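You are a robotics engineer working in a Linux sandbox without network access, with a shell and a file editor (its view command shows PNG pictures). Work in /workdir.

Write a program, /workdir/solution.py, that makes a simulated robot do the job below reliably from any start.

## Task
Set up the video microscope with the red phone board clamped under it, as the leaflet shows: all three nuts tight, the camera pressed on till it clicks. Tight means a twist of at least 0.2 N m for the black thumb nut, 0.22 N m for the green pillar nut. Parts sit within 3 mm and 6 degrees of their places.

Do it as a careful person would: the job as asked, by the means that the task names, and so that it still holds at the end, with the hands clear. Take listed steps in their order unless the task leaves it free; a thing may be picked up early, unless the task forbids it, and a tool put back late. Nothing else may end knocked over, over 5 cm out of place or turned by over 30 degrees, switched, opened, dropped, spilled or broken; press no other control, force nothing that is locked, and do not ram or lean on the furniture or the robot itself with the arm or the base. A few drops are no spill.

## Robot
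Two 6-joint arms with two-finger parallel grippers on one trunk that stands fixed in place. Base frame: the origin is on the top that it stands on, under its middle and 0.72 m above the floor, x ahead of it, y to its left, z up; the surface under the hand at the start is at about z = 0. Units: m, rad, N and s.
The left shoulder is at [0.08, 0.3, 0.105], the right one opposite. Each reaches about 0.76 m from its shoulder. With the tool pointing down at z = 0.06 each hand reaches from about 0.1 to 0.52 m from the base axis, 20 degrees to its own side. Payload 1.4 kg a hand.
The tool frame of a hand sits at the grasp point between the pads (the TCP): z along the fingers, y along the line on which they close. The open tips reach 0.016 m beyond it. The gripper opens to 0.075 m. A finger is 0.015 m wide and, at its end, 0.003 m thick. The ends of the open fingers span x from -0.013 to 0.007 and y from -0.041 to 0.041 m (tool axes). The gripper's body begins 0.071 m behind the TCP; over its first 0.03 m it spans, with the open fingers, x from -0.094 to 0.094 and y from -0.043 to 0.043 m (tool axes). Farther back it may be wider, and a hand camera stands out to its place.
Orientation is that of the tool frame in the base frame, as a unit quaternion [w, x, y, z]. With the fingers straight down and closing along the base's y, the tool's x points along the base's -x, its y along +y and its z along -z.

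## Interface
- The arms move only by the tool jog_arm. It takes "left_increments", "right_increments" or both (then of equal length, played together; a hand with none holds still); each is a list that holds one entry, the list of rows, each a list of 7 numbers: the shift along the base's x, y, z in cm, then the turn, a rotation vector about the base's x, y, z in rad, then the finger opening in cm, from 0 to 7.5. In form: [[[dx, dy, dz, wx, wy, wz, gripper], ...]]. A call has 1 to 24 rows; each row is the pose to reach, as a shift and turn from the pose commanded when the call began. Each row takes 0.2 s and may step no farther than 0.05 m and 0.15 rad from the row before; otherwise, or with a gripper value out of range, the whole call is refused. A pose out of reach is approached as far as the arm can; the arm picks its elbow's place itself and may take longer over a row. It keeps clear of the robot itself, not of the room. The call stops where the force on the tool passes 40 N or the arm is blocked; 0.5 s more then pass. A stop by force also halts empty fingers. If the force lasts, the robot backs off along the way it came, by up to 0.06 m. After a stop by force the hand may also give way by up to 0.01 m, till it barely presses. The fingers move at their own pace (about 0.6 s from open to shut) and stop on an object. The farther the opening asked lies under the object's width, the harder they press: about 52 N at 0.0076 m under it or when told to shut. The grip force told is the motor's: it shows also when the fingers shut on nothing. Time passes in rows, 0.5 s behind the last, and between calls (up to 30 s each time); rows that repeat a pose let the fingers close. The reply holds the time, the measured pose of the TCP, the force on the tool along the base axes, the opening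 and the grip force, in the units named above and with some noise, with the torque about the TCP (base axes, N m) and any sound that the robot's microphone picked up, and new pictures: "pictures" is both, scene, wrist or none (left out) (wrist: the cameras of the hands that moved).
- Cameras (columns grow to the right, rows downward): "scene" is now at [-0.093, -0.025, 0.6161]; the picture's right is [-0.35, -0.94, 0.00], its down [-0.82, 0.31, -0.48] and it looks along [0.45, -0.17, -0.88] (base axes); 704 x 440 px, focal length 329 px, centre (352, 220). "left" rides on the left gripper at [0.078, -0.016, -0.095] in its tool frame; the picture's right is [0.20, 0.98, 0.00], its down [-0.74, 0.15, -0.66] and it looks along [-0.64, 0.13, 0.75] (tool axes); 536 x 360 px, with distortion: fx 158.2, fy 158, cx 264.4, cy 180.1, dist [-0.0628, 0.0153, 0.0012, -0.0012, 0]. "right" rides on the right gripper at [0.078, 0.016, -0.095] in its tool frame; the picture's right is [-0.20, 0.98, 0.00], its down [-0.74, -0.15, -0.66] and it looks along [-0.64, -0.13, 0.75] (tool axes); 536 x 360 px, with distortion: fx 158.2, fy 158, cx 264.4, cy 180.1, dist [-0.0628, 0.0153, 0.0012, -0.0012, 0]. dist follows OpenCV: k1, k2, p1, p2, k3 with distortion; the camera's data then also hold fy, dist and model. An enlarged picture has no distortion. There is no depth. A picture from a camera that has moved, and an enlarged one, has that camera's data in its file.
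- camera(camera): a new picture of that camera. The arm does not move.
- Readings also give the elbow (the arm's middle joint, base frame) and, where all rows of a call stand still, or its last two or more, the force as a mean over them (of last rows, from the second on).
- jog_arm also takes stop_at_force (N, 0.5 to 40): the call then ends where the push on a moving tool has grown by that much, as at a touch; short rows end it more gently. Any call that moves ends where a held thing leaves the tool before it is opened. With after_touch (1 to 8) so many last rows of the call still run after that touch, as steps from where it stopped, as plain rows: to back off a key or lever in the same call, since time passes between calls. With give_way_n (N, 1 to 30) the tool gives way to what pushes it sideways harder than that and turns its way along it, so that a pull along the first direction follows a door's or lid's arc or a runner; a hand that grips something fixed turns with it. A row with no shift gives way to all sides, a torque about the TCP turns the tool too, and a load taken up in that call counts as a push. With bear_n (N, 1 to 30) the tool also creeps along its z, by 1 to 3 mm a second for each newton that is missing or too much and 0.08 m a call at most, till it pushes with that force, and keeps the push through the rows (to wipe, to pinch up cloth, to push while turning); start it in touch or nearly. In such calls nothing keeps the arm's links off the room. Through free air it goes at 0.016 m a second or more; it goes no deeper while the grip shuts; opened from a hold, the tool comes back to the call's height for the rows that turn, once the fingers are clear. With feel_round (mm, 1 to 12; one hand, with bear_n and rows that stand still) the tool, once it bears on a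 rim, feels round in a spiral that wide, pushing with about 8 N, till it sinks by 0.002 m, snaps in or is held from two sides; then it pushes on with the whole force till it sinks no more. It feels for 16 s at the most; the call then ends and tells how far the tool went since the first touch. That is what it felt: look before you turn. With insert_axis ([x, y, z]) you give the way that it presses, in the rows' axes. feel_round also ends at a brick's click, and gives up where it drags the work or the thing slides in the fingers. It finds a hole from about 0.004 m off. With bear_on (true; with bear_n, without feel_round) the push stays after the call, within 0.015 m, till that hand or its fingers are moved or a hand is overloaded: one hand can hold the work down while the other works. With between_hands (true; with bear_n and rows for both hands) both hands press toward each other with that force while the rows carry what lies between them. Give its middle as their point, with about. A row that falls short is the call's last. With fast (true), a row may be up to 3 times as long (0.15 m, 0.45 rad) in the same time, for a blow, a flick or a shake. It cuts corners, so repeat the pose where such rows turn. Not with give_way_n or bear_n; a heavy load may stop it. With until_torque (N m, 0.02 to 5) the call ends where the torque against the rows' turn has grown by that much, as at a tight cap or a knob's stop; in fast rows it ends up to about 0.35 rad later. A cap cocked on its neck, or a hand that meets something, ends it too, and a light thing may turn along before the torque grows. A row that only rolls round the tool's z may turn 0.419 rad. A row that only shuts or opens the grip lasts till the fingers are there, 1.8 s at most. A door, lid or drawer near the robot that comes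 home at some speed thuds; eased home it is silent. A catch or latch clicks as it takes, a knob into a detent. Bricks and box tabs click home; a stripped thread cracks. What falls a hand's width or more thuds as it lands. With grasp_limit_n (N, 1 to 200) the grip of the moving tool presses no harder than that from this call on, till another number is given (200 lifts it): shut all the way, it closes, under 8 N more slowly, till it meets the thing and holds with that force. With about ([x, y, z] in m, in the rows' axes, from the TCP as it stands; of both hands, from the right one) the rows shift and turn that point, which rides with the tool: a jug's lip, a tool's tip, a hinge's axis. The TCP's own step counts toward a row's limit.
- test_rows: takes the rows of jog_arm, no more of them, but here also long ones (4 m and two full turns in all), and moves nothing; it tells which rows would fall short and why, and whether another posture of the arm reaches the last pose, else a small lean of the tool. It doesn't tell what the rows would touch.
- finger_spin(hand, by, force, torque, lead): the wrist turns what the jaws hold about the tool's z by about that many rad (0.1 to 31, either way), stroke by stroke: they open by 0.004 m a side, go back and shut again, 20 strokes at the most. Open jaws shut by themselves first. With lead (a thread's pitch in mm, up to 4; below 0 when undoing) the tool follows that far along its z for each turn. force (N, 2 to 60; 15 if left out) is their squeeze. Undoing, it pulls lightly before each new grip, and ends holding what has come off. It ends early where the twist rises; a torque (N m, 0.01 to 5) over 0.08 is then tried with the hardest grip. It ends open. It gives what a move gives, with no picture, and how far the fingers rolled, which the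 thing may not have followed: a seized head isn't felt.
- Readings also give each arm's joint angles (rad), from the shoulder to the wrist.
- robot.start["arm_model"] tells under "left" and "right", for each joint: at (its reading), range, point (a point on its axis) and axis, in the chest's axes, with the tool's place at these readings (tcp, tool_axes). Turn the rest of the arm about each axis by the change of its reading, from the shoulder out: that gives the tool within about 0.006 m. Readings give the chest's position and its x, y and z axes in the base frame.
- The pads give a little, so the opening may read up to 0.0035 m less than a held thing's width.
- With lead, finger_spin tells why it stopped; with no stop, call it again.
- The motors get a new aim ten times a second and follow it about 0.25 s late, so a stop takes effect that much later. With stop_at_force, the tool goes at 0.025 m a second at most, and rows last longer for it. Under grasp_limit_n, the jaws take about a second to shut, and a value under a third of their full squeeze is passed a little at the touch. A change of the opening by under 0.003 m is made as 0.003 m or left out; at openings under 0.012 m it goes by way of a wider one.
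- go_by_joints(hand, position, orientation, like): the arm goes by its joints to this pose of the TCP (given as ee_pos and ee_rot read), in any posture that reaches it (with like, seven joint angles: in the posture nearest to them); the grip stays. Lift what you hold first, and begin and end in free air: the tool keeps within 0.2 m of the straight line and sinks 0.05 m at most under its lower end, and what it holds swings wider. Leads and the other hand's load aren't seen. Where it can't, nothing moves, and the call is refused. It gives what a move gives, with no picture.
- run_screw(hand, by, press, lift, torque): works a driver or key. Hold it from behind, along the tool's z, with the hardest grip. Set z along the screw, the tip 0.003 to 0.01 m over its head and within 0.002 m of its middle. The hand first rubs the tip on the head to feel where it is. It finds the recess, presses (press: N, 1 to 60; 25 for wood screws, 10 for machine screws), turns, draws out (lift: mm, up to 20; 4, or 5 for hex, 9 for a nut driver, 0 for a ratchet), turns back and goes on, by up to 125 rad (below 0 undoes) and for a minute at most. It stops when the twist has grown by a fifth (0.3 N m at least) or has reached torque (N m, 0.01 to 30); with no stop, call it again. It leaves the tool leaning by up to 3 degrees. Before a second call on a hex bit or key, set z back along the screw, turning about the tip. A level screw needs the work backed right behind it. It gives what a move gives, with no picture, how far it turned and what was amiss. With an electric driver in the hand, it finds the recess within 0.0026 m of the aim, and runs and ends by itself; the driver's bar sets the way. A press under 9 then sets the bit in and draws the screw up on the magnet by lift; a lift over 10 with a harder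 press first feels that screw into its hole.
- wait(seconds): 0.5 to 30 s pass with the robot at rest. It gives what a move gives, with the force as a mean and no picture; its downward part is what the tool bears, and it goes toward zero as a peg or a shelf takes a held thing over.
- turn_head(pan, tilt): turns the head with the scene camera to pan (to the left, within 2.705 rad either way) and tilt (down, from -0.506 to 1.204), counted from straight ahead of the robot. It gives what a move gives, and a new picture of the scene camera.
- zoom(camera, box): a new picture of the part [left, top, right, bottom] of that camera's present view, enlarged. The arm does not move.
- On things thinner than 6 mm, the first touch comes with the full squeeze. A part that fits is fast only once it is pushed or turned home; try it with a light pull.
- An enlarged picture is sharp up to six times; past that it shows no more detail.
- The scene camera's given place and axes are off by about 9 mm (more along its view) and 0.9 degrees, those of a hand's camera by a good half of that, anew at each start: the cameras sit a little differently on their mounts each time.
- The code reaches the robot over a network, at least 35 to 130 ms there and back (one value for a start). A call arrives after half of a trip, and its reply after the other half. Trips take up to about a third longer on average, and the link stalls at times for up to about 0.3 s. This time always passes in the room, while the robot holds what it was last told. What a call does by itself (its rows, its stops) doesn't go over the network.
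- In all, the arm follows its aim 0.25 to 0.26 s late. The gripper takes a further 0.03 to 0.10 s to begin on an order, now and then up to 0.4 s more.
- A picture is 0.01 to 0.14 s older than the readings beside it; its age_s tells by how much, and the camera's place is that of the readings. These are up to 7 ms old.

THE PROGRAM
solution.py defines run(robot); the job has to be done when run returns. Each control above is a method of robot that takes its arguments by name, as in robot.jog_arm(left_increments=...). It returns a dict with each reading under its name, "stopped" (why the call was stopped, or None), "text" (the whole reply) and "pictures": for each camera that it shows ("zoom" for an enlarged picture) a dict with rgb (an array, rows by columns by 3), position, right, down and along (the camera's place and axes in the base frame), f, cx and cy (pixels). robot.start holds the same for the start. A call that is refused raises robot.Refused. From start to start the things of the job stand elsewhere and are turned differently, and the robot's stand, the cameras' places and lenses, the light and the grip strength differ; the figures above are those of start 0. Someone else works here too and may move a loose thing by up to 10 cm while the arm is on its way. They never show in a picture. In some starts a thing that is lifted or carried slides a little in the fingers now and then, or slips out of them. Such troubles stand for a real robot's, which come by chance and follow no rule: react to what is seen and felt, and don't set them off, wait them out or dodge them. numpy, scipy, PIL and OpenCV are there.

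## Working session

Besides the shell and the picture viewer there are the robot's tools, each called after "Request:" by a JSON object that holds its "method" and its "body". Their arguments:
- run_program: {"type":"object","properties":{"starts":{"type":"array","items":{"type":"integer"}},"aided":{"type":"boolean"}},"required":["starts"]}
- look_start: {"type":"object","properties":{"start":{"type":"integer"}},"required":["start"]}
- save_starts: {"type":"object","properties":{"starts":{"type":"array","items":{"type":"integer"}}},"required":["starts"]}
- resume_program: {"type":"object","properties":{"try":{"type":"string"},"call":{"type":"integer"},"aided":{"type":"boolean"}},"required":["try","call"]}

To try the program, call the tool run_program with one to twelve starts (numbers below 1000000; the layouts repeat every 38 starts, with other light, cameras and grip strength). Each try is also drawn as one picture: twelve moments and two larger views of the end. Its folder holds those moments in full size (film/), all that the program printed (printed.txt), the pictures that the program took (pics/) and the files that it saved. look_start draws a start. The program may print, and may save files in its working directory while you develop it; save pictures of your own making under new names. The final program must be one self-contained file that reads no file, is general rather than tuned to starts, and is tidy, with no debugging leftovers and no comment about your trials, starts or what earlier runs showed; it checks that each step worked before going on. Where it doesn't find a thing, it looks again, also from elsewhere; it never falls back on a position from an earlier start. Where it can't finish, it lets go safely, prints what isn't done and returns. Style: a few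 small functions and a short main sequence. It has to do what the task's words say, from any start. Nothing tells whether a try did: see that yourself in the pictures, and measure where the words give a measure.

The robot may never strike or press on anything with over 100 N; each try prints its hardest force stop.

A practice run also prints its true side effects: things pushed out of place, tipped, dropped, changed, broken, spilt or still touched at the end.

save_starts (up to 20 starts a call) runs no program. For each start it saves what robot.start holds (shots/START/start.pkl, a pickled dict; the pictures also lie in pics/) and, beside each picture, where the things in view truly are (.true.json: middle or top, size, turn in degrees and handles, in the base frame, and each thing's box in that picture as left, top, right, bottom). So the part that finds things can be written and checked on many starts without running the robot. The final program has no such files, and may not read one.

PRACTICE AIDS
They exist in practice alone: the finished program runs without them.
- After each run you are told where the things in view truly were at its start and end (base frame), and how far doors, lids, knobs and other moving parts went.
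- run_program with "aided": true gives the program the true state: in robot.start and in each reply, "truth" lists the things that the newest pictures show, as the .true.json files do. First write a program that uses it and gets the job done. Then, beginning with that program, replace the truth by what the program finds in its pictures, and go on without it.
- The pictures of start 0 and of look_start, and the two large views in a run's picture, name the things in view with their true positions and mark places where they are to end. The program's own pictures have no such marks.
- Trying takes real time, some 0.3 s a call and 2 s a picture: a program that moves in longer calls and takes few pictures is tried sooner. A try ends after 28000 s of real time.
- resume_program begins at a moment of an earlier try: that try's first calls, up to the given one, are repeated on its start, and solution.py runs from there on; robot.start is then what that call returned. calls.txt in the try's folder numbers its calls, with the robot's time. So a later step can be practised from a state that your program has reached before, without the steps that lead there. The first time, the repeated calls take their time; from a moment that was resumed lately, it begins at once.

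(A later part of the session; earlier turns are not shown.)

```bash
cd /workdir; cat dev/src/30_kin.py dev/src/50_arm.py dev/src/60_bench.py
```

```text
# ---------------------------------------------------------------- kinematics

SIDE = {'left': 1, 'right': -1}
UPPER_ARM, FOREARM, FOREARM_BEND, WRIST, HAND = 264.0, 252.2, 0.2405, 74.0, np.array([44.0, 0.0, 166.3])
Q_LOW = np.array([-2.58, -1.535, 0.035, -1.535, -1.535, -2.059])
Q_HIGH = np.array([2.58, 2.059, 3.054, 1.535, 1.535, 2.059])


def links(hand, q):
    """The shoulder, elbow, wrist and hand points, and the tool's pose, at these joint angles."""
    R = rz(q[0])
    shoulder = np.array([60, 300 * SIDE[hand], 105]) + 20 * R[:, 0]
    elbow = shoulder + UPPER_ARM * (R @ ry(q[1])[:, 2])
    wrist = elbow + FOREARM * (R @ ry(q[1] + q[2] - FOREARM_BEND)[:, 2])
    R = R @ ry(q[1] + q[2] + q[3])
    root = wrist + WRIST * R[:, 2]
    R = R @ rx(q[4]) @ rz(q[5])
    return shoulder, elbow, wrist, root, pose(root + R @ HAND, R)


def fk(hand, q):
    return links(hand, q)[4]


def ik(hand, T):
    """Joint angles for that tool pose (limits are not checked), or None out of reach."""
    w = T[:3, 3] - T[:3, :3] @ HAND - (60, 300 * SIDE[hand], 105)
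    turn = math.atan2(w[1], w[0])
    M = rz(-turn) @ T[:3, :3]
    pitch = math.atan2(M[0, 2], M[2, 2]) % (2 * PI)
    out, up = math.hypot(w[0], w[1]) - 20 - WRIST * math.sin(pitch), w[2] - WRIST * math.cos(pitch)
    c = (out * out + up * up - UPPER_ARM ** 2 - FOREARM ** 2) / (2 * UPPER_ARM * FOREARM)
    if abs(c) > 1:
        return None
    bend = math.acos(c)
    lean = math.atan2(out, up) - math.atan2(FOREARM * math.sin(bend), UPPER_ARM + FOREARM * c)
    bend += FOREARM_BEND
    return np.array([turn, lean, bend, pitch - lean - bend, -math.asin(np.clip(M[1, 2], -1, 1)), math.atan2(M[1, 0], M[1, 1])])


def jacobian(hand, q):
    """The tool's move (shift, turn) for each joint's turn."""
    shoulder, elbow, wrist, root, T = links(hand, q)
    R = rz(q[0])
    axes = np.array([UP, R[:, 1], R[:, 1], R[:, 1], R @ ry(q[1] + q[2] + q[3])[:, 0], T[:3, 2]])
    points = np.array([shoulder - 20 * R[:, 0], shoulder, elbow, wrist, root, root])
    return np.c_[np.cross(axes, T[:3, 3] - points), axes].T


# ---------------------------------------------------------------- arms and cameras

# How far the joints may be from their readings: for good, in one posture, and after one move.
JOINT_ERROR = np.array([[15, 15, 18, 35, 35, 50], [5.5, 5.5, 7, 8.5, 8.5, 8.5], [1.5, 0.6, 0.6, 1, 1.5, 2]]) / 1000
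SWAY = np.diag((2.5 * JOINT_ERROR[1]) ** 2)                            # and now and then, as after a touch
PARKED = np.array([0.0, -0.7, 1.55, 0.6, 0.0, 0.0])
STIFFNESS = np.array([80, 80, 80, 10, 10, 10]) * 1000.0                # of the joints, in N mm per rad
MOST_SAG = np.array([4, 25, 20, 60, 40, 30]) / 1000
SHAKE = 0.011, -0.009, 0.007, -0.005, 0.0035, -0.002, 0, 0
WIDE_OPEN, FULL_SQUEEZE = 75.0, 200


class Stopped(Trouble):
    """A move ended before its last row."""


class Arm:
    """One arm. Its poses and joint angles are true ones, as far as they are known, not those that it reads."""

    def __init__(self, robot, belief, hand):
        self.robot, self.belief, self.hand = robot, belief, hand
        self.errors, self.slot = np.zeros(18), belief.claim(self, np.diag(JOINT_ERROR.ravel() ** 2))
        self.held, self.held_width, self.clicked, self.foot = None, 0.0, False, pose((60, 300 * SIDE[hand], 0))
        self.other = None
        self.read(robot.start)
        self.aim, self.sag, self.opening = self.reading, np.zeros(6), WIDE_OPEN
        self.camera = Camera(robot, belief, hand, self, spread(4.5, 0.006))

    def read(self, reply):
        j, mirror = reply[self.hand + '_joint angles'], -SIDE[self.hand]
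        q = np.array([mirror * j[0], j[1], j[3], j[4], mirror * (j[5] - PI / 2), mirror * j[6]])
        J, miss = jacobian(self.hand, q)[:3], 1000 * np.array(reply[self.hand + '_ee_pos']) - fk(self.hand, q)[:3, 3]
        self.reading = q + J.T @ np.linalg.solve(J @ J.T + np.eye(3) * 200 ** 2, miss)
        self.width = 1000 * reply[self.hand + '_width']
        self.clicked |= any(line.startswith('heard') and ('snap' in line or 'click' in line) for line in reply.get('text', '').split('\n'))

    @property
    def offset(self):
        return self.errors.reshape(3, 6).sum(0)

    @property
    def q(self):
        return self.reading + self.offset

    @property
    def T(self):
        return fk(self.hand, self.q)

    @property
    def target(self):
        """Where the joints would come to rest if nothing held them back."""
        return self.aim + self.offset - self.sag

    @property
    def aimed(self):
        return fk(self.hand, self.target)

    def nudge(self, change):
        self.errors = self.errors + change

    def slope(self):
        H = np.zeros((6, Belief.SIZE))
        H[:, self.slot] = np.tile(jacobian(self.hand, self.q), 3)
        return H

    def loosen(self, cov):
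        self.belief.fade(slice(self.slot.start + 6, self.slot.start + 12), 1.0, cov)

    def leeway(self, q):
        """How far the joints are from their ends."""
        return min((q - self.offset - Q_LOW).min(), (Q_HIGH - q + self.offset).min())

    def nimble(self, q):
        """Whether the arm is well away from its ends, from full stretch, and from having its hand over its own foot."""
        return self.leeway(q) > 0.015 and q[2] > 0.44 and (links(self.hand, q)[3] - links(self.hand, q)[0]) @ rz(q[0])[:, 0] > 25

    def solve(self, T, margin=0.02):
        q = ik(self.hand, T)
        return q if q is not None and self.leeway(q) > margin and q[2] > 0.45 else None

    def eased(self, T, point):
        """The pose T, leant a little about that point if the wrist does not bend far enough for it."""
        q = ik(self.hand, T)
        excess = 0 if q is None else q[3] - self.offset[3] - Q_HIGH[3] + 0.03
        for lean in np.arange(0.02, 0.17, 0.02) if 0 < excess < 0.3 else ():
            leant = pose(point, rot(-lean * rz(q[0])[:, 1])) @ pose(-point) @ T
            if self.solve(leant, 0.03) is not None:
                return leant
        return T

    def take(self, reply):
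        """Takes in the readings after a move."""
        before = self.reading
        self.read(reply)
        kept = np.repeat([1, math.exp(-(norm(self.reading - before) / 0.6) ** 2), 0], 6)
        self.errors *= kept
        self.belief.fade(self.slot, kept, np.diag(JOINT_ERROR.ravel() ** 2 * (1 - kept ** 2)))

    def send(self, path, **options):
        """Runs through these joint angles, one row each."""
        for start in range(0, len(path), 24):
            aims, begin = [q - self.offset + self.sag for q in path[start:start + 24]], fk(self.hand, self.aim)
            rows = [[*map(float, gap(begin, fk(self.hand, q)) * (0.1, 0.1, 0.1, 1, 1, 1)), self.opening / 10] for q in aims]
            try:
                reply = self.robot.jog_arm(**{self.hand + '_increments': [rows]}, **options)
            except self.robot.Refused as refusal:
                raise Trouble(f'a move was refused: {refusal}') from refusal
            self.take(reply)
            self.aim = aims[-1]
            stop = reply['stopped'] or 'out of reach' in reply['text'] and 'a pose was out of reach'
            if stop:
                self.aim = self.reading
                self.take(self.robot.wait(seconds=1.0))
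            if self.held and not self.opening and self.width < self.held_width - 5:
                lost, self.held = self.held, None
                lost.lose()
                raise Trouble(f'the {lost.name} slipped out of the fingers')
            if stop:
                raise Stopped(stop)

    def along(self, T, step=25.0, turn=0.1, start=None):
        """Joint angles on the straight line to T."""
        start = self.aimed if start is None else start
        way = gap(start, T)
        count = int(max(norm(way[:3]) / step, norm(way[3:]) / turn)) + 1
        path = [self.solve(moved(start, way * (k + 1) / count), -0.01) for k in range(count)]
        if any(q is None for q in path):
            raise Trouble('a pose is out of reach')
        return path

    def line(self, T, step=25.0, **options):
        self.send(self.along(T, step), **options)

    def swing(self, *stops):
        """Goes straight in joint angles from each stop to the next, slowing down at each."""
        path = [self.target]
        for stop in stops:
            steps = joint_steps(self.hand, path[-1], stop, 32.0, 0.13)
            path += [(3 * steps[0] + steps[1]) / 4, *steps[1:-1], (steps[-2] + 3 * stop) / 4, stop]
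        self.send(path[1:])

    def glide(self, T):
        """Goes to T and ends with a dying shake, which keeps friction from leaving an error and moves the tool as little as can be."""
        path = self.along(T, 12.0)
        J = jacobian(self.hand, path[-1])[:3] * np.array([[1], [1], [2]])
        signs = min(product((1, -1), (1.3,), (1.3, -1.3), *[(1, -1)] * 3), key=lambda s: norm(J @ s))
        self.send(path + [path[-1] + size * np.array(signs) for size in SHAKE])

    def settle(self, T, within):
        """Goes to T through free air, and allows from then on for the sag that shows there."""
        for _ in range(3):
            self.glide(T)
            miss = gap(self.T, T)
            if max(norm(miss[:3] / within), norm(miss[3:]) / (0.01 * np.max(within))) < 1:
                break
            self.sag = np.clip(self.sag + 0.8 * (ik(self.hand, T) - self.q), -MOST_SAG, MOST_SAG)

    def pushing(self, T, point, force):
        """The joint angles to aim at, for the tool to stand at T and push that point straight down with that force."""
        q = self.along(T, start=T)[0]
        return q - force * (lever(point - T[:3, 3]) @ jacobian(self.hand, q))[2] / STIFFNESS

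    def relax(self):
        """Stops pushing."""
        self.line(self.T, 6.0)

    def grip(self, opening, squeeze=FULL_SQUEEZE):
        self.opening, self.sag = opening, np.zeros(6)
        with suppress(Stopped):
            self.send([self.target] * (3 if squeeze == FULL_SQUEEZE else 8), grasp_limit_n=squeeze)

    def bodies(self, q):
        """The arm at those joint angles, as shapes with their poses; the fingers come first, the foot last."""
        shoulder, elbow, _, _, T = links(self.hand, q)
        return [(fingers(round(self.width), 1.5), T), (PALM, T), (FORE_LINK, pose(elbow, rz(q[0]) @ ry(q[1] + q[2]))),
                (UPPER_LINK, pose(shoulder, rz(q[0]) @ ry(q[1]))), (FOOT, self.foot)]

    def balls(self, q, opening):
        """Balls that fill the arm at those joint angles, six for its links first."""
        _, elbow, wrist, _, T = links(self.hand, q)
        hand = hand_balls(round(opening), -16 * SIDE[self.hand])
        return np.r_[np.c_[np.linspace(elbow, wrist, 6), np.linspace(55, 42, 6)], np.c_[apply(T, hand[:, :3]), hand[:, 3]]]


def joint_steps(hand, a, b, step, turn):
    """Joint angles from a to b, close enough that the tool goes and turns no farther than that between two."""
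    speeds = [jacobian(hand, a + (b - a) * share) @ (b - a) for share in (0, 0.25, 0.5, 0.75, 1)]
    count = max(max(norm(v[:3]) / step, norm(v[3:]) / turn, np.abs(b - a).max() / 0.2) for v in speeds)
    return list(np.linspace(a, b, int(count) + 2))


class Camera(Frame):
    def __init__(self, robot, belief, name, parent, cov):
        self.robot, self.name, self.lens = robot, name, robot.start['pictures'][name]
        super().__init__(belief, parent, inv(parent.T) @ told_pose(self.lens), cov)
        self.size = np.array(self.lens['rgb'].shape[1::-1])

    def pixels(self, points):
        """Where the points lie in its whole picture."""
        v = apply(inv(self.T), points)
        v = np.clip(v[:, :2] / np.maximum(v[:, 2:], 1.0), -2, 2)
        k1, k2 = self.lens['dist'][:2] if 'dist' in self.lens else (0, 0)
        r2 = dots(v, v)[:, None]
        return v * (1 + k1 * r2 + k2 * r2 ** 2) * self.lens['f'] + (self.lens['cx'], self.lens['cy'])

    def recall(self, view):
        view.T = self.T

    def face(self, points):
        """Whether any of the points lie in its picture."""
        return (np.abs(self.pixels(points) / self.size - 0.5) < 0.47).all(1).any()

    def enlarge(self, corner, size):
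        box = [int(round(v)) for v in (*corner, *(corner + size))]
        return self.robot.zoom(camera=self.name, box=box)['pictures']['zoom']

    def zoom(self, points, margin=8.0):
        """An enlarged picture of the points."""
        pixels = np.clip(self.pixels(points), 0, self.size)
        lo, hi = pixels.min(0), pixels.max(0)
        margin *= self.lens['f'] / norm(np.mean(points, 0) - self.T[:3, 3])
        size = self.size * np.clip(((hi - lo + 2 * margin) / self.size).max(), 1 / 6, 0.8)
        return View(self.enlarge(np.clip((lo + hi - size) / 2, 0, self.size - size), size), self.T)


class Head(Camera):
    """The scene camera; it rides on the pose that the robot tells for it."""

    def __init__(self, robot, belief):
        self.told = told_pose(robot.start['pictures']['scene'])
        super().__init__(robot, belief, 'scene', Frame(belief, None, self.told, spread(0, 0)), spread(8.0, 0.012))

    def turn(self, pan, tilt=1.0):
        picture = self.robot.turn_head(pan=pan, tilt=tilt)['pictures']['scene']
        self.parent.local = self.told = told_pose(picture)
        self.loosen(spread(0.2, 0.0005))
        return picture

    def mosaic(self, pan, points, times=3):
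        """The whole view at that pan, pieced together from enlarged pictures where the points lie."""
        whole = self.turn(pan)
        rgb = cv2.resize(np.ascontiguousarray(whole['rgb']), None, fx=times, fy=times)
        whole = dict(whole, rgb=rgb, **{key: whole[key] * times for key in ('f', 'cx', 'cy')})
        pixels, tile = self.pixels(points), self.size / times
        for cell in np.unique(pixels[((pixels > 0) & (pixels < self.size)).all(1)] // tile, axis=0):
            part = self.enlarge(np.clip(cell * tile - 2, 0, self.size - tile - 4), tile + 4)
            k, (x, y), (width, height) = whole['f'] / part['f'], (cell * self.size).astype(int), self.size
            M = np.c_[np.eye(2) * k, [whole[c] - 0.5 - k * (part[c] - 0.5) - at for c, at in (('cx', x), ('cy', y))]]
            piece, plain = cv2.warpAffine(part['rgb'], M, (width, height), borderMode=cv2.BORDER_REPLICATE), rgb[y:y + height, x:x + width]
            plain[:] = np.minimum(piece * (plain.mean((0, 1)) / piece.mean((0, 1))), 255)
        return View(whole, self.T)

    def recall(self, view):
        """Takes the head to stand as it did for that view."""
        self.parent.local = view.told
        view.T = self.T

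    def face(self, points):
        """Turns to the points, unless they are well in view."""
        self.parent.local, point = self.told, points.mean(0)
        if np.abs(self.pixels(point[None])[0] / self.size - 0.5).max() > 0.33:
            way = point - self.T[:3, 3]
            self.turn(math.atan2(way[1], way[0]), float(np.clip(math.atan2(-way[2], norm(way[:2])), 0.6, 1.15)))
        return True
# ---------------------------------------------------------------- the bench: things, looking and finding a way

ROUND = 24                                        # the symmetry given to round things
ON_TABLE = spread((25, 25, 0.1), (0.001, 0.001, 0.2))
MODEL_ERROR = spread(0.12, 0.003)


class Thing(Frame):
    """Something with a shape. It lies at height rest till it is moved, and looks the same after each 1/symmetry turn."""

    def __init__(self, belief, name, shape, symmetry=1, rest=0.0):
        super().__init__(belief, None, pose(), spread(0, 0))
        self.name, self.shape, self.symmetry, self.rest = name, shape, symmetry, rest
        self.found = self.mapped = self.dropped = self.seated = False

    @property
    def middle(self):
        return apply(self.T, self.shape.middle)

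    @property
    def corners(self):
        return apply(self.T, self.shape.corners)

    @property
    def upright(self):
        return self.T[2, 2] > 0.7

    def lose(self):
        self.attach(None)
        self.found, self.dropped, self.rest = False, True, 0.0

    def turns(self):
        return [pose(R=rz(2 * PI * k / self.symmetry)) for k in range(self.symmetry)]

    def lies(self):
        """The ways in which it may lie on the table: upright or, if it is round or square and has fallen, on its side."""
        lies = [pose((0, 0, self.rest)), pose((0, 0, self.shape.hi[0]), ry(PI / 2))]
        return lies if self.dropped and self.symmetry >= 4 and self.shape.hi[2] > 10 else lies[:1]


class Clutter:
    """How far points are from whatever else stands about: all that could lie behind pixels which don't show bare mat."""
    CELL, CORNER, COUNT = 10.0, np.array([-400.0, -1100.0, 0.0]), (140, 220, 72)

    def __init__(self, surveys):
        floor = np.stack(np.meshgrid(*map(np.arange, self.COUNT[:2]), 0, indexing='ij'), -1)[:, :, 0] * self.CELL + self.CORNER
        free, mat = np.zeros((*floor.shape[:2], 30), bool), np.zeros(floor.shape[:2], bool)
        for survey in surveys:
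            survey.camera.recall(survey.view)
            bare = cv2.morphologyEx(survey.mat.astype(np.uint8), cv2.MORPH_OPEN, np.ones((7, 7))) > 0
            clear = cv2.morphologyEx((bare | survey.covered).astype(np.uint8), cv2.MORPH_CLOSE, np.ones((5, 5))) > 0
            for level in reversed(range(free.shape[2])):
                pixels = survey.view.project(floor + UP * level * self.CELL)
                inside = survey.view.inside(pixels)
                free[..., level] |= inside & (survey.lookup(clear, pixels) | survey.lookup(survey.robot, pixels) & (floor[..., 0] < 150))
            mat |= inside & survey.lookup(bare, pixels)
        labels, _ = ndimage.label(ndimage.binary_opening(mat))
        rows = np.argwhere(labels == np.bincount(labels[labels > 0]).argmax())
        table = cv2.fillConvexPoly(np.zeros(mat.shape, np.uint8), cv2.convexHull(np.r_[rows, rows * (0, 1)][:, ::-1].astype(np.int32)), 1)
        height = np.where(free.any(2), np.minimum((free.argmax(2) + 1) // 2, 8), self.COUNT[2])
        height[floor[..., 0] < 20] = 0
        self.set_heights(ndimage.median_filter(np.where(table, height, self.COUNT[2]), 2))

    def set_heights(self, height):
        self.height, self.room = height, np.full(self.COUNT, np.inf, np.float32)
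        for level in np.unique(height[height > 0]):
            aside, above = ndimage.distance_transform_edt(height < level), np.maximum(np.arange(self.COUNT[2]) - level + 1, 0)
            self.room = np.minimum(self.room, self.CELL * np.hypot(aside[..., None], above, dtype=np.float32))

    def distance(self, points):
        return ndimage.map_coordinates(self.room, ((points - self.CORNER) / self.CELL).T, order=1, mode='nearest')


class Bench:
    def __init__(self, robot):
        self.robot, self.belief = robot, Belief()
        self.arms = [Arm(robot, self.belief, hand) for hand in SIDE]
        self.arms[1].other, self.arms[0].other = self.arms
        self.head = Head(robot, self.belief)
        self.plan = None
        self.things, self.surveys, self.clutter, self.chance = [], [], None, np.random.default_rng(0)
        self.jaws, self.stand = Thing(self.belief, 'fingers', None), self.add(Thing(self.belief, 'stand', STAND))

    def add(self, thing):
        self.things.append(thing)
        return thing

    @property
    def parts(self):
        return [thing for thing in self.things if isinstance(thing, Part)]

    def scene(self, *without):
        return [(thing.shape, thing.T) for thing in self.things if thing.found and thing not in without]

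    def robot_bodies(self):
        return [body for arm in self.arms for body in arm.bodies(arm.q)] + [MAST]

    def see(self, view, camera, thing, slack=None, least=0.45, others=None):
        """Fits the thing to the view and learns from that; tells whether it is there. slack tells which frames may have slipped, and how far."""
        view.T = camera.T
        if others is None:
            arm = camera.parent
            others = self.scene(thing) + (self.robot_bodies() if camera is self.head else arm.bodies(arm.q)[:1] + arm.other.bodies(arm.other.q))
        doubt = thing.doubt(camera) + MODEL_ERROR
        fit = locate(view, thing.shape, thing.T, doubt, others)
        if slack:
            known, enough = self.belief.P.copy(), max(0.5 * fit.count, 35 + 0.6 * thing.shape.radius)
            for frame, cov in slack.items():
                frame.loosen(cov)
            if fit.score < 0.85:
                far = locate(view, thing.shape, thing.T, thing.doubt(camera) + MODEL_ERROR, others)
                fit = far if far.score > max(fit.score + 0.15, 0.6) and far.count > enough else fit
            surprise = gap(thing.T, fit.T)
            if fit.score < 0.6 or fit.count <= enough or surprise @ np.linalg.solve(doubt, surprise) < 16:
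                self.belief.P = known
        return fit.count >= 12 and fit.score >= least and self.learn(camera, thing, fit)

    def learn(self, camera, thing, fit):
        """Takes in a fit, allowing for a model that is a little off, most of all in the distance that its size tells."""
        carry, sight = lever(fit.T[:3, 3] - fit.middle), np.r_[fit.middle - camera.T[:3, 3], 0, 0, 0] * 0.12 / thing.shape.radius
        soften = np.linalg.inv(np.eye(6) + fit.info @ (carry @ MODEL_ERROR @ carry.T + np.outer(sight, sight)))
        self.belief.observe(thing.slope(camera), soften @ fit.info, soften @ (fit.pull + fit.info @ gap(thing.T, fit.T)))
        return True

    def look(self, camera, things, slack=None, points=None):
        """Takes one picture of the things and gives those that it shows. The slack goes for the last of them."""
        points = np.concatenate([thing.corners for thing in things]) if points is None else points
        if not camera.face(points):
            return []
        view = camera.zoom(points, 16.0 if slack else 8.0)
        return [thing for thing in things if self.see(view, camera, thing, slack if thing is things[-1] else None)]

    def clearance(self, arm, path, opening, load=None, without=(), beside=(PARKED,)):
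        """The least room round the arm, and round a load (points in the tool frame), at each of these joint angles.

        beside lists the joint angles that the other arm takes meanwhile.
        """
        balls = np.array([arm.balls(q, opening) for q in path])
        if load is not None:
            balls = np.concatenate([balls, [np.c_[apply(fk(arm.hand, q), load), np.zeros(len(load))] for q in path]], 1)
        radius = balls[..., 3] + np.minimum(0.3 * balls[..., 3], 5)
        room = np.minimum(balls[..., 2] + 6, self.clutter.distance(balls[..., :3].reshape(-1, 3)).reshape(radius.shape) + 6) - radius
        own = [(FOOT_ZONE, arm.foot), (FOOT, arm.foot), MAST]
        others = [(FOOT_ZONE, arm.other.foot), (COLUMN_ZONE, arm.other.foot), *(body for q in beside for body in arm.other.bodies(q))]
        for bodies, extra in ((self.scene(*without), 0), (own, 4), (others, 7)):
            for shape, T in bodies:
                local = apply(inv(T), balls[..., :3])
                near = ((local > shape.lo - radius[..., None] - 40) & (local < shape.hi + radius[..., None] + 40)).all(-1)
                room[near] = np.minimum(room[near], shape.distance(local[near]) - radius[near] - extra)
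        for k, q in enumerate(path):
            upper = apply(inv(pose(links(arm.hand, q)[0], rz(q[0]) @ ry(q[1]))), balls[k, 6:, :3])
            room[k, 6:] = np.minimum(room[k, 6:], UPPER_LINK.distance(upper) - radius[k, 6:] - 6)
        return np.minimum(room.min(1), 40)

    def travel(self, arm, q, opening=None):
        """Takes the arm to those joint angles, with the other one out of the way. The fingers only move in free air."""
        self.park(arm.other)
        if opening not in (None, arm.opening):
            self.swing(arm, Route(self, arm, arm.target).climb(arm.target)[-1])
            arm.grip(opening)
        self.swing(arm, q)

    def park(self, arm):
        if np.abs(arm.q - PARKED).max() > 0.15:
            self.swing(arm, PARKED)

    def swing(self, arm, q):
        for _ in range(3):
            try:
                return arm.swing(*Route(self, arm, q).find())
            except Stopped as stop:
                print(f'The {arm.hand} arm was held up: {stop}')
        raise Trouble(f'the {arm.hand} arm does not get through')


class Route:
    """The search for a way along which an arm, with what it holds, can swing to a goal."""

    def __init__(self, bench, arm, goal):
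        self.bench, self.arm, self.ends = bench, arm, [arm.target, goal]
        self.load = None if arm.held is None else apply(arm.held.local, arm.held.shape.sketch)
        self.chance, self.checked, self.ample = bench.chance, {}, 22
        self.tight = self.room(self.ends) - 2

    def room(self, path):
        arm = self.arm
        room = self.bench.clearance(arm, path, arm.width if arm.held else max(arm.width, arm.opening), self.load, [arm.held], [arm.other.q])
        return np.where([arm.nimble(q) for q in path], room, np.minimum(room, 0))

    def tips(self, path):
        return np.array([fk(self.arm.hand, q)[:3, 3] for q in path])

    def free(self, path):
        """Where there is room enough; near its ends the way may be as tight as they are."""
        away = np.linalg.norm(self.tips(path)[:, None] - self.tips(self.ends), axis=2)
        return self.room(path) > np.minimum((self.tight + self.ample / 150 * away).min(1), self.ample)

    def climb(self, q):
        """Short steps from q toward ever more room."""
        steps = []
        for _ in range(10):
            J = jacobian(self.arm.hand, q) * np.array([[1], [1], [1], [160], [160], [160]])
            tries = q + (unit(self.chance.normal(size=(40, 6)) + (0, 0, 1, 0, 0, 0)) * 22) @ J @ np.linalg.inv(J.T @ J + 900 * np.eye(6))
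            room = self.room(tries)
            q = tries[room.argmax()]
            steps.append(q)
            if room.max() > 34:
                break
        return steps

    def shortest(self, nodes):
        """The shortest chain of nodes from the first to the second with all its links free, or None."""
        spots = np.c_[np.array(nodes) * (60, 60, 60, 60, 60, 40), self.tips(nodes)]
        cost = np.linalg.norm(spots[:, None] - spots, axis=2) ** 1.05 + 40
        while True:
            for (a, b), free in self.checked.items():
                cost[a, b] = cost[b, a] = cost[a, b] if free else np.inf
            before, chain = dijkstra(cost, indices=1, return_predecessors=True)[1], [0]
            if before[0] < 0 or len(self.checked) > 900:
                return None
            while chain[-1] != 1:
                chain.append(before[chain[-1]])
            for link in zip(chain, chain[1:]):
                if link not in self.checked:
                    self.checked[link] = self.free(joint_steps(self.arm.hand, nodes[link[0]], nodes[link[1]], 12.0, 0.1)).all()
                if not self.checked[link]:
                    break
            else:
                return [nodes[k] for k in chain[1:]]

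    def find(self):
        nodes = list(self.ends)
        for attempt, self.ample in enumerate((22, 22, 22, 15, 15, 10, 10)):
            stops, self.checked = [], {link: free for link, free in self.checked.items() if free or attempt not in (3, 5)}
            for end in self.ends:
                steps = self.climb(end)
                tucked = np.r_[steps[-1][0], -0.45, 1.2, 1.2, 0, steps[-1][5]]
                stops += steps + [steps[-1] + share * (tucked - steps[-1]) - (0, rise, 0, 0, 0, 0) + self.chance.normal(0, 0.1 * attempt, 6)
                                  for share in (0, 0.2, 0.45, 0.9) for rise in (0, 0.15, 0.35) if share or rise]
            nodes += [q for q, free in zip(stops, self.free(stops)) if free]
            way = self.shortest(nodes)
            if way:
                return way
        raise Trouble('there is no clear way for the arm')
```

```bash
cd /workdir; cat dev/src/70_plan.py dev/src/80_survey.py
```

```text
# ---------------------------------------------------------------- choosing a hand and a grasp

TILTS = np.radians([-60, -50, -40, -30, -20, -10, 0, 10, 20, 30, 40, 45, 50, 55, 60, 70])
SIDE_TILTS = np.radians([40, 45, 50, 55, 60, 70, 80, 90, 100, 115, 130, 140])          # for a part that lies on its side
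PAD = np.array([(x, 0, z) for x in np.linspace(-7, 7, 8) for z in np.linspace(-8, TIP, 17)])
STANDOFF = 32.0                                   # how far the hand stays back before and after a grasp


@dataclass(frozen=True)
class Pinch:
    """Where a part can be held: between faces that far apart across a level direction, with the tips down to low."""
    width: float
    low: float
    high: float
    across: float = 0.0
    at: tuple = (0.0, 0.0)
    cost: float = 0.0
    squeeze: float = FULL_SQUEEZE

    def tool(self, side, tilt):
        """The tool's pose in the part's frame; its fingers lean by tilt about the line on which they close."""
        R = rz(self.across + side * PI / 2) @ ry(PI - tilt)
        pad = PAD @ R.T
        bottom = pad[:, 2].min()
        middle = pad[pad[:, 2] - bottom < self.high - self.low].mean(0)
        return pose((self.at[0] - middle[0], self.at[1] - middle[1], self.low - bottom), R)


@dataclass
class Seat:
    """Where a part belongs on a host. It meets its guide entry mm higher, fits it closely from snug mm, and may be let go below let_go mm."""
    host: Thing
    local: np.ndarray
    entry: float
    snug: float
    let_go: float = 0.0
    twist: float = 0.0
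    click: bool = False

    @property
    def T(self):
        return self.host.T @ self.local


class Part(Thing):
    def __init__(self, belief, name, shape, symmetry, pinches, seat, rest=0.0):
        super().__init__(belief, name, shape, symmetry, rest)
        self.pinches, self.seat, self.loose = pinches, seat, bool(seat.twist or seat.click)
        self.failed, self.origin, self.in_reach = [], None, False

    @property
    def miss(self):
        """Its offset from its seat."""
        return self.T[:3, 3] - self.seat.T[:3, 3]

    @property
    def near_seat(self):
        return (self.seat.host.seated or self.seat.host.shape is STAND) and norm(self.miss[:2]) < 12 and self.miss[2] > -6 and self.upright

    @property
    def engaged(self):
        """Whether it is well on its guide."""
        return self.near_seat and norm(self.miss[:2]) < 5 and self.miss[2] < self.seat.snug - 3.2

    @property
    def home(self):
        """Whether it is on its seat; what lies between low guides must not ride on them."""
        miss, rise = gap(self.seat.T, self.T), (self.corners - apply(self.seat.T, self.shape.corners))[:, 2].max()
        return self.found and norm(miss[:3]) < 2.5 and norm(miss[3:]) < 0.08 and (self.seat.snug > 6 or rise < 1.3 + 0.3 * len(self.failed))


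@dataclass
class Plan:
    """One move of a part, from where it lies to its seat or to a stopover."""
    part: Part
    arm: Arm
    pinch: Pinch
    grasp: np.ndarray                             # the tool's pose in the part's frame
    cost: float
    skew: float = 0.0                             # by how much the closing fingers have to turn the part
    plumb: tuple = (0, 0, 1)                      # about this axis of its own
    pick_turn: np.ndarray = None                  # which of the part's like sides faces the hand, where it lies
    seat_turn: np.ndarray = None                  # and on its seat
    drop: float = 0.0                             # how far above the seat the hand has to let go
    sweep: float = 0.0                            # how far it can turn a nut clockwise from there
    stopover: np.ndarray = None                   # where on the table the part is to go instead

    @property
    def approach(self):
        """The tool's pose in the part's frame before the fingers close."""
        pivot = pose((*self.pinch.at, self.grasp[2, 3]))
        return pivot @ pose(R=rot(np.multiply(self.skew, self.plumb))) @ inv(pivot) @ self.grasp

    @property
    def opening(self):
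        return min(self.pinch.width + 13 + 50 * abs(self.skew), WIDE_OPEN)

    @property
    def goal(self):
        return self.part.seat.T @ self.seat_turn

    def like(self, other):
        return self.arm is other.arm and self.pinch is other.pinch and norm(gap(self.grasp, other.grasp)[3:]) < 0.2


def backed(T, distance):
    return T @ pose((0, 0, -distance))


def strain(bench, arm, poses, opening, without=()):
    """A cost for taking the tool through these poses; infinite if it can't be done."""
    path = [arm.solve(T) for T in poses]
    if any(q is None for q in path):
        return np.inf
    room = bench.clearance(arm, [ik(arm.hand, lifted(T, 2.0)) if T[2, 3] < 60 else q for T, q in zip(poses, path)], opening, without=without).min()
    leeway, stretch = min(arm.leeway(q) for q in path), min(q[2] for q in path)
    if room < 0.5:
        return np.inf
    return max(0, 1 - room / 6) + max(0, 1 - leeway / 0.15) + max(0, 0.9 - stretch) + 0.2 * abs(path[0][4]) + 0.05 * abs(path[0][5])


def pick_cost(bench, plan, T, without=()):
    """A cost for taking the part from that pose, or for setting it down there."""
    tool = T @ plan.approach
    return strain(bench, plan.arm, [tool, backed(tool, STANDOFF / 2), backed(tool, STANDOFF), lifted(tool, STANDOFF)], plan.opening, without)


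def seat_cost(bench, plan, T):
    """A cost for setting the part down at T from above, and the height at which it has to be let go."""
    seat, tool, opening = plan.part.seat, lifted(T @ plan.grasp, max(-plan.pinch.low, 0)), plan.pinch.width + 8
    hover = [plan.arm.eased(lifted(tool, height), T[:3, 3] + UP * height) for height in (seat.entry + 6, seat.entry + 14)]
    entering = strain(bench, plan.arm, [lifted(tool, seat.snug + 4), *hover], opening, [plan.part])
    for drop in np.arange(0, seat.let_go + 0.1, 12) if entering < np.inf else ():
        low = lifted(tool, drop)
        cost = strain(bench, plan.arm, [low, backed(low, STANDOFF), lifted(tool, (drop + seat.entry) / 2)], opening, [plan.part])
        if cost < np.inf:
            return max(entering, cost) + 0.012 * drop, drop
    return np.inf, 0.0


def cheapest(plans):
    return sorted((plan for plan in plans if plan.cost < np.inf), key=lambda plan: plan.cost)


def grasps(bench, part, tilts=TILTS):
    """Ways to hold the part; upright ones are liked better, and those that went wrong before less."""
    plans = [Plan(part, arm, pinch, pinch.tool(side, tilt), pinch.cost + (0.5 * tilt if tilt > 0 else -2 * tilt))
             for arm, pinch, side, tilt in product(bench.arms, part.pinches, (1, -1)[:1 + part.symmetry % 2], tilts)]
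    return cheapest(replace(plan, cost=plan.cost + 0.6 * sum(map(plan.like, part.failed))) for plan in plans)


def seatings(bench, part):
    """All ways to hold the part that let a hand set it on its seat."""
    plans = grasps(bench, part)
    for plan in plans:
        costs, drops = np.array([seat_cost(bench, plan, part.seat.T @ turn) for turn in part.turns()]).T
        best, cost = costs.argmin(), costs.min()
        if part.seat.twist:
            cost, best, steps = min((costs[np.arange(k - n, k + 1)].mean() + 4 / n, k, n) for k in range(ROUND) for n in range(2, 9))
            plan.sweep = steps * 2 * PI / ROUND
        plan.seat_turn, plan.drop = part.turns()[best], drops[best]
        plan.cost += cost
    return cheapest(plans)


def picks(bench, plans, count=1, without=()):
    """The best few of these plans for their part as it lies."""
    best = []
    for plan in plans:
        if len(best) == count and plan.cost > best[-1].cost:
            break
        part, ways = plan.part, []
        turns = part.turns()
        if not part.upright and part.symmetry == 4:
            turns += [pose((0, 0, part.shape.hi[2]), rx(PI)) @ turn for turn in turns]
        for skew in (0, 0.25, -0.25, 0.45, -0.45)[:1 if part.symmetry == ROUND and part.upright else 3 if part.rest else 5]:
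            if not ways:
                skewed = [replace(plan, skew=skew, plumb=(part.T @ turn)[2, :3], pick_turn=turn, cost=plan.cost + 6 * abs(skew)) for turn in turns]
                ways = cheapest(replace(way, cost=way.cost + pick_cost(bench, way, part.T @ way.pick_turn, without)) for way in skewed)
        best = cheapest(best + ways[:1])[:count]
    return best


@contextmanager
def foreseen(bench, part):
    """The bench as it will be when the part's turn has come."""
    earlier = {other: (other.parent, other.local, other.found) for other in bench.parts[:bench.parts.index(part)] if not other.seated}
    for other in earlier:
        other.parent, other.local, other.found = other.seat.host, other.seat.local, True
    yield
    for other, state in earlier.items():
        other.parent, other.local, other.found = state


def free_spots(bench, part, lie=np.eye(4)):
    """Poses for the part, lying so, on open table, the handiest first."""
    grid = np.stack(np.meshgrid(np.arange(0, 640, 10), np.arange(-600, 600, 10), 10.0, indexing='ij'), -1).reshape(-1, 3)
    fixed = bench.scene(part) + [(FOOT_ZONE, arm.foot) for arm in bench.arms] + [MAST]
    room = np.min([bench.clutter.distance(grid)] + [shape.distance(apply(inv(T), grid)) for shape, T in fixed], 0).reshape(64, 120)
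    places, spots = grid[(np.abs(grid[:, 0] - 320) < 200) & (np.abs(grid[:, 1]) < 480)] * (1, 1, 0), []
    for turn in np.arange(0, 2 * PI / (part.symmetry if lie[2, 2] > 0.7 else 1) - 0.01, PI / 6):
        T = pose(R=rz(turn)) @ pose(-apply(lie, part.shape.middle) * (1, 1, 0)) @ lie
        cells = np.round((places[:, None] + apply(T, part.shape.sketch) - grid[0]) / 10).astype(int)
        least = room[cells[..., 0], cells[..., 1]].min(1)
        merit = np.where(least > 17, np.minimum(least, 50) - 0.06 * np.linalg.norm(places - (280, 0, 0), axis=1), -np.inf)
        for _ in range(16):
            best = merit.argmax()
            spots.append((merit[best], pose(places[best]) @ T))
            merit[np.linalg.norm(places - places[best], axis=1) < 70] = -np.inf
    return [T for merit, T in sorted(spots, key=lambda spot: -spot[0]) if merit > -np.inf]


def setting_down(bench, plans, T):
    """The best of these plans for setting their part down at T."""
    part = plans[0].part
    ways = [replace(plan, skew=0, seat_turn=turn) for plan in plans for turn in part.turns()[::max(part.symmetry // 8, 1)]]
    cost, k = min((way.cost + pick_cost(bench, way, T @ way.seat_turn, [part]), k) for k, way in enumerate(ways))
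    return replace(ways[k], cost=cost, skew=plans[k * len(plans) // len(ways)].skew, stopover=T)


def first_holds(bench, part):
    """Each hand's best few ways to take the part as it lies."""
    holds = grasps(bench, part, TILTS if part.upright else SIDE_TILTS)
    return cheapest(way for arm in bench.arms for way in picks(bench, [plan for plan in holds if plan.arm is arm], 6))


def best_stopover(bench, firsts, spots, onward, most=np.inf):
    """One of the first plans, made to end at the spot from which the onward plans cost least, and less than most."""
    part, best = firsts[0].part, None
    with foreseen(bench, part):
        costs = [min(setting_down(bench, onward, T).cost if onward else 9, 9) + k / len(spots) / 2 for k, T in enumerate(spots)]
    for k in np.argsort(costs):
        if costs[k] < most and norm(gap(part.T, spots[k]) * (1, 1, 1, 100, 100, 100 / part.symmetry)) > 40:
            first = setting_down(bench, firsts, spots[k])
            if costs[k] + first.cost / 3 < most:
                most, best = costs[k] + first.cost / 3, first
    return best


def stopover(bench, part, most=np.inf):
    """A plan to stand the part in a place from which it can be seated for less than most, or else in any handy place.

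    A part on its side that no hand can stand up is first laid down turned another way.
    """
    firsts = first_holds(bench, part)
    if not firsts:
        return None
    with foreseen(bench, part):
        plans = seatings(bench, part)
    onward = [plan for arm in bench.arms for plan in [p for p in plans if p.arm is arm][:4]]
    best = best_stopover(bench, firsts, free_spots(bench, part), onward, most)
    if best or part.upright or most < np.inf:
        return best
    return best_stopover(bench, firsts, free_spots(bench, part, part.lies()[-1]), grasps(bench, part, SIDE_TILTS[1:4:2]), 9)


def hindrances(bench, part):
    """The fewest loose parts that have to go before a hand can get at this one."""
    others = [other for other in bench.parts if other.found and not other.seated and other is not part and other.shape is not BOARD]
    others = sorted((other for other in others if norm(other.middle - part.middle) < 300), key=lambda other: -other.shape.radius)
    for other in list(others):
        if picks(bench, grasps(bench, part), without=[o for o in others if o is not other]):
            others.remove(other)
    return others if picks(bench, grasps(bench, part), without=others) else []


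def way_out(bench, part, depth=2):
    """A plan to move the part aside or, if it is hemmed in, one that is in its way."""
    plan = None if part.shape is BOARD else stopover(bench, part)
    for other in hindrances(bench, part) if depth and not plan else ():
        plan = plan or way_out(bench, other, depth - 1)
    return plan


def shut_in(bench, part):
    """Whether the part will be much harder to get at when its turn has come than it is now."""
    now = picks(bench, grasps(bench, part))
    with foreseen(bench, part):
        then = picks(bench, grasps(bench, part))
    return bool(now) and (not then or then[0].cost > now[0].cost + 0.6)


def choose(bench, part):
    """The next move toward getting the part onto its seat."""
    for later in bench.parts[bench.parts.index(part) + 1:] if part.shape is BRACKET else ():
        if later.found and not later.in_reach:
            later.in_reach = True
            if shut_in(bench, later) and (plan := stopover(bench, later)):
                return plan
    plans = seatings(bench, part)
    if not plans:
        raise Hopeless(f'no hand can reach the place of the {part.name}')
    if part.loose and part.engaged:
        return replace(plans[0], pick_turn=pose(R=rz(yaw_of(plans[0].goal) - yaw_of(part.T))))
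    for direct in picks(bench, plans):
        awkward = direct.cost > plans[0].cost + 1.6 and part.shape is not BOARD
        return awkward and stopover(bench, part, direct.cost - 1.0) or direct
    if plan := way_out(bench, part):
        return plan
    raise Hopeless(f'no hand can take the {part.name} as it lies')


def add_kit(bench):
    """Enters the parts, in the order of the leaflet."""
    def part(name, shape, symmetry, pinches, host, place, entry, snug=None, turn=0.0, rest=0.0, **fastening):
        seat = Seat(host, pose(place, rz(turn)), entry, snug or entry, **fastening)
        return bench.add(Part(bench.belief, name, shape, symmetry, pinches, seat, rest))

    def on_pillar(name, shape, symmetry, pinches, z):
        return part(name, shape, symmetry, pinches, stand, (PILLAR_X, 0, z), PILLAR_TOP - z, 173 - z, let_go=max(155 - z, 0))

    def by_ring(width, high):
        return [Pinch(width, 2, high, across, (-PILLAR_X, 0), 1.2) for across in np.radians([45, 67, 90, 113, 135])]

    stand = bench.stand
    cradle = part('teal cradle', CRADLE, 2, [Pinch(56, 0.6, 5, squeeze=9)], stand, (0, 0, 16.5), 4.5)
    part('red phone board', BOARD, 1, [Pinch(40, -1.5, 1.7)], cradle, (0, 0, 5), 2, rest=8)
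    sides = ('left', STUD_Y, 0), ('right', -STUD_Y, PI)
    for side, y, turn in sides:
        part(f'{side} gold clamp', CLAMP, 1, [Pinch(20, 1, 8), Pinch(49, 2, 8, PI / 2, (0, -0.5), 0.3)], stand, (0, y, 22.6), STUD_TOP - 22.6, turn=turn)
    for side, y, _ in sides:
        part(f'{side} thumb nut', THUMB_NUT, ROUND, [Pinch(26.2, 5, 15)], stand, (0, y, 30.6), 13, twist=0.2)
    on_pillar('long spacer', LONG_SPACER, 4, [Pinch(30, 37, 55), Pinch(30, 10, 55)], 16)
    on_pillar('ring lamp', LAMP, 1, [Pinch(30, 4, 22, PI / 2), *by_ring(58, 16)], 71)
    on_pillar('orange spacer', SHORT_SPACER, 4, [Pinch(30, 3, 20)], 93)
    focus = on_pillar('focus arm', FOCUS_ARM, 1, [Pinch(30, 22, 40, PI / 2, (3, 0)), *by_ring(52, 18)], 113)
    bracket = on_pillar('monitor bracket', BRACKET, 1, [Pinch(30, 2, 24), *[Pinch(20.8, 2, 24, 0, (0, -y), y / 120) for y in (45, 85)]], 153)
    part('washer', WASHER, ROUND, [Pinch(32, 0.4, 5)], stand, (PILLAR_X, 0, 177), PILLAR_TOP - 177)
    part('green nut', PILLAR_NUT, ROUND, [Pinch(34.2, 5, 15)], stand, (PILLAR_X, 0, 182), 13, twist=0.22)
    lens = part('zoom lens', LENS, ROUND, [Pinch(44, 44, 66)], focus, (-PILLAR_X, 0, -17), 35)
    part('blue camera', CAMERA, ROUND, [Pinch(44, 8, 36)], lens, (0, 0, 75.5), 10.5, click=True)
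    part('monitor', MONITOR, 1, [Pinch(14, low, 78, 0, (0, y), 0.004 * abs(y)) for low in (55, 24) for y in (0, 35, -35)],
         bracket, (0, -84.3, 6.5), 17.5, rest=4, let_go=8)


# ---------------------------------------------------------------- getting to know the bench

SURE, DOUBTFUL = 0.42, 0.2                        # merits of a sighting


def rise(arm):
    """Takes a hand from where it starts up and back over its own foot."""
    (x, y, _), path, T = arm.T[:3, 3], [], arm.T
    for height, tilt in ((135, 0.05), (175, 0.2), (220, 0.38), (290, 0.65)):
        start, T = T, pose((x, y, height), ry(PI - tilt))
        path += arm.along(T, start=start)
    arm.send(path)
    arm.swing(PARKED)


def mark(thing, surveys):
    for survey in surveys:
        survey.camera.recall(survey.view)
        survey.explain(thing.shape, thing.T)


def sight(bench, thing, survey):
    """The best fit of the thing in a wide view, with its merit and the way it lies."""
    survey.camera.recall(survey.view)
    finds = [(*survey.find(thing, lie, bench.scene(thing) + survey.bodies), lie, survey) for lie in thing.lies()]
    return max(finds, key=lambda find: find[0])


def sunk(bench, thing, T):
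    """Whether the thing, at that pose, would be well inside another."""
    shape, level = thing.shape, np.abs(T[2, :3]) < 0.7
    inner = np.concatenate([shape.middle + (shape.points - shape.middle) * np.where(level, share, 1) for share in (0.3, 0.8)])
    return any(other.distance(apply(inv(U) @ T, inner)).min() < -0.5 for other, U in bench.scene(thing))


def repose(bench, thing, T, lie, eye):
    """Where on its line of sight a thing rests that was seen at T, and the doubt about that."""
    way = (eye - T[:3, 3]) / (eye - T[:3, 3])[2]
    level = levelled(pose(way * (lie[2, 3] - T[2, 3])) @ T, lie)
    aslant = norm(gap(level, T)[3:]) > 0.1
    if not (thing.dropped and (aslant or sunk(bench, thing, level))):
        return level, ON_TABLE
    T = pose(-way * apply(T, thing.shape.corners)[:, 2].min()) @ T if aslant else level
    while sunk(bench, thing, T):
        T = pose(way / 2) @ T
    return T, spread((25, 25, 1.5), (0.05, 0.05, 0.2))


def adopt(bench, thing, fit, lie, survey):
    """Takes the thing to be where the fit says; if it is new, it and its holder are entered in the first surveys."""
    survey.camera.recall(survey.view)
    thing.put(None, *repose(bench, thing, fit.T, lie, survey.view.T[:3, 3]))
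    thing.found = bench.learn(survey.camera, thing, fit)
    if not thing.mapped:
        for other in bench.surveys:
            other.camera.recall(other.view)
            if other is not survey and survey in bench.surveys:
                bench.see(other.view, other.camera, thing, least=0.6)
        thing.mapped = True
        mark(thing, bench.surveys)
        if thing.rest:
            holder = bench.add(Thing(bench.belief, 'holder', HOLDER if thing.shape is MONITOR else BLOCK, 2))
            holder.put(thing, lifted(thing.T, -thing.rest), spread(0.5, 0.005))
            holder.attach(None)
            holder.found = True
            mark(holder, bench.surveys)


def survey_table(bench):
    """Looks for the stand and all parts, the coloured and the large ones first, and maps what else stands about."""
    bench.surveys = [Survey(bench.head, bench.head.mosaic(pan, TABLE_GRID), bench.robot_bodies()) for pan in (0.5, -0.6)]
    for thing in sorted(bench.things, key=lambda t: (t is not bench.stand, np.ptp(t.shape.solids[0].colour) < 60, -t.shape.radius)):
        merit, *find = max((sight(bench, thing, survey) for survey in bench.surveys), key=lambda find: find[0])
        if merit > SURE:
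            adopt(bench, thing, *find)
    bench.clutter = Clutter(bench.surveys)


def see_fingers(bench, arm):
    """Learns how the hand's camera sits from a picture of the fingers."""
    jaws = bench.jaws
    jaws.shape = fingers(round(arm.width, 1))
    jaws.put(arm, arm.T, spread(0.1, 0.001))
    return bench.see(arm.camera.zoom(jaws.corners[jaws.shape.corners[:, 2] > -50]), arm.camera, jaws, least=0.35, others=[])


def outlooks(bench, arm, point, cost=norm, beside=(PARKED,)):
    """Joint angles, all in free air, at which the hand's camera has the point before it, sorted by a cost of the way from there to the camera."""
    choices = []
    for q in bench.chance.uniform((-1.7, -0.7, 0.6, -0.2, -0.9, -1.2), (1.7, 1.0, 2.2, 1.4, 0.9, 1.2), (12000, 6)):
        T = fk(arm.hand, q)
        eye = T @ arm.camera.local
        x, y, z = apply(inv(eye), point)
        if 110 < T[2, 3] < 260 + 0.7 * point[2] and T[2, 2] < -0.4 and abs(x) < 0.7 * z and abs(y) < 0.45 * z and arm.nimble(q):
            choices.append((cost(eye[:3, 3] - point), q))
    choices = (q for _, q in sorted(choices, key=lambda choice: choice[0]))
    return list(islice((q for q in choices if bench.clearance(arm, [q], WIDE_OPEN, beside=beside)[0] > 36), 40))


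def calibrate(bench):
    """Learns where the hands and cameras truly are, from unlike views of the stand and of the fingers."""
    bench.look(bench.head, [bench.stand])
    for arm in bench.arms:
        see_fingers(bench, arm)
        choices, visited = outlooks(bench, arm, bench.stand.middle), []
        for _ in choices[:4]:
            visited.append(max(choices, key=lambda q: min((norm(q - other) for other in visited), default=0)))
            bench.travel(arm, visited[-1])
            bench.look(arm.camera, [bench.stand])
            see_fingers(bench, arm)
    bench.clutter = Clutter(bench.surveys)


def in_sight(arm, q, points, bodies):
    """Which of the points neither these bodies nor the fingers hide from the hand's camera at those joint angles."""
    eye = (fk(arm.hand, q) @ arm.camera.local)[:3, 3]
    return cast(bodies + arm.bodies(q)[:1], eye, unit(points - eye))[0] > np.linalg.norm(points - eye, axis=1) - 1


def peer(bench, interest):
    """A hand's view of the patch of table that is of most interest; what it shows is of no more interest after."""
    near = np.linalg.norm(TABLE_GRID[interest > 0, None] - TABLE_GRID[interest > 0], axis=2) < 70
    rows = np.flatnonzero(interest)[near[np.argmax(near @ interest[interest > 0])]]
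    points, options = TABLE_GRID[rows] + 5 * UP, []
    for arm in bench.arms:
        for q in outlooks(bench, arm, points.mean(0)):
            shown = in_sight(arm, q, points, bench.scene())
            options.append((shown @ interest[rows] / (300 + norm(fk(arm.hand, q)[:3, 3] - points.mean(0))), arm, q, shown))
    interest[rows] /= 2
    if options:
        _, arm, q, shown = max(options, key=lambda option: option[0])
        interest[rows[shown]] = 0
        bench.travel(arm, q, WIDE_OPEN)
        yield Survey(arm.camera, arm.camera.zoom(points, 50), bench.robot_bodies())


def wide_views(bench, place, interest):
    """Ever more views of the table: round that place, then all over, then into the places that stay of interest."""
    head, way = bench.head, place - bench.head.T[:3, 3]
    near = TABLE_GRID[np.linalg.norm((TABLE_GRID - place)[:, :2], axis=1) < 150]
    for arm in bench.arms:
        if len(near) and arm.T[2, 3] < 300:
            yield Survey(arm.camera, arm.camera.zoom(near), bench.robot_bodies())
        bench.park(arm)
    for pan, points in ((math.atan2(way[1], way[0]), near), (0.7, TABLE_GRID), (-0.8, TABLE_GRID)):
        yield Survey(head, head.mosaic(pan, points), bench.robot_bodies())
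    for _ in range(10):
        if interest.any():
            yield from peer(bench, interest)


def clues(thing, survey, merit, fit):
    """How much each point of the table is worth a closer look: where the thing may show, or something else of its size does."""
    places, areas = survey.blots()
    hints = [(place, math.exp(-math.log(area / thing.shape.radius ** 2 / 1.7) ** 2)) for place, area in zip(places, areas)]
    hints += [(apply(fit.T, thing.shape.middle), 4 * merit)] if merit > DOUBTFUL else []
    return np.max([weight * (np.linalg.norm((TABLE_GRID - place)[:, :2], axis=1) < 30) for place, weight in hints + [(0, 0)]], 0)


def search(bench, thing):
    """Searches for a thing that was hidden, moved or dropped. What is hidden or doubtful gets a closer look."""
    place = thing.middle if thing.mapped else np.mean([other.middle for other in bench.things if other.found] or TABLE_GRID, 0)
    nearness = 1 / (1 + (np.linalg.norm((TABLE_GRID - place)[:, :2], axis=1) / (120 if thing.mapped else 400)) ** 2)
    nearness *= (bench.clutter.distance(TABLE_GRID + 100 * UP) > 15) & (TABLE_GRID[:, 0] > 0)
    vacant = np.min([shape.distance(apply(inv(T), TABLE_GRID + 3 * UP)) for shape, T in bench.scene() + bench.robot_bodies()], 0) > 8
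    interest, hinted = nearness * vacant, np.zeros(len(TABLE_GRID))
    for survey in wide_views(bench, place, interest):
        for other in bench.things:
            if other.found:
                mark(other, [survey])
        merit, fit, lie, _ = sight(bench, thing, survey)
        if merit > SURE:
            adopt(bench, thing, fit, lie, survey)
            bench.clutter = Clutter(bench.surveys)
            return True
        if survey.camera is bench.head:
            pixels = survey.view.project(TABLE_GRID)
            hinted = np.maximum(hinted, 8 * nearness * clues(thing, survey, merit, fit))
            interest[:] = np.maximum(interest * (~survey.view.inside(pixels) | survey.lookup(survey.covered | survey.robot, pixels)), hinted)
    return False


def find_again(bench, thing):
    """Searches twice at the most, the second time as for a thing that has fallen."""
    for _ in range(2):
        if search(bench, thing):
            return
        if thing.mapped:
            thing.lose()
    raise Hopeless(f'the {thing.name} is not to be found')
```

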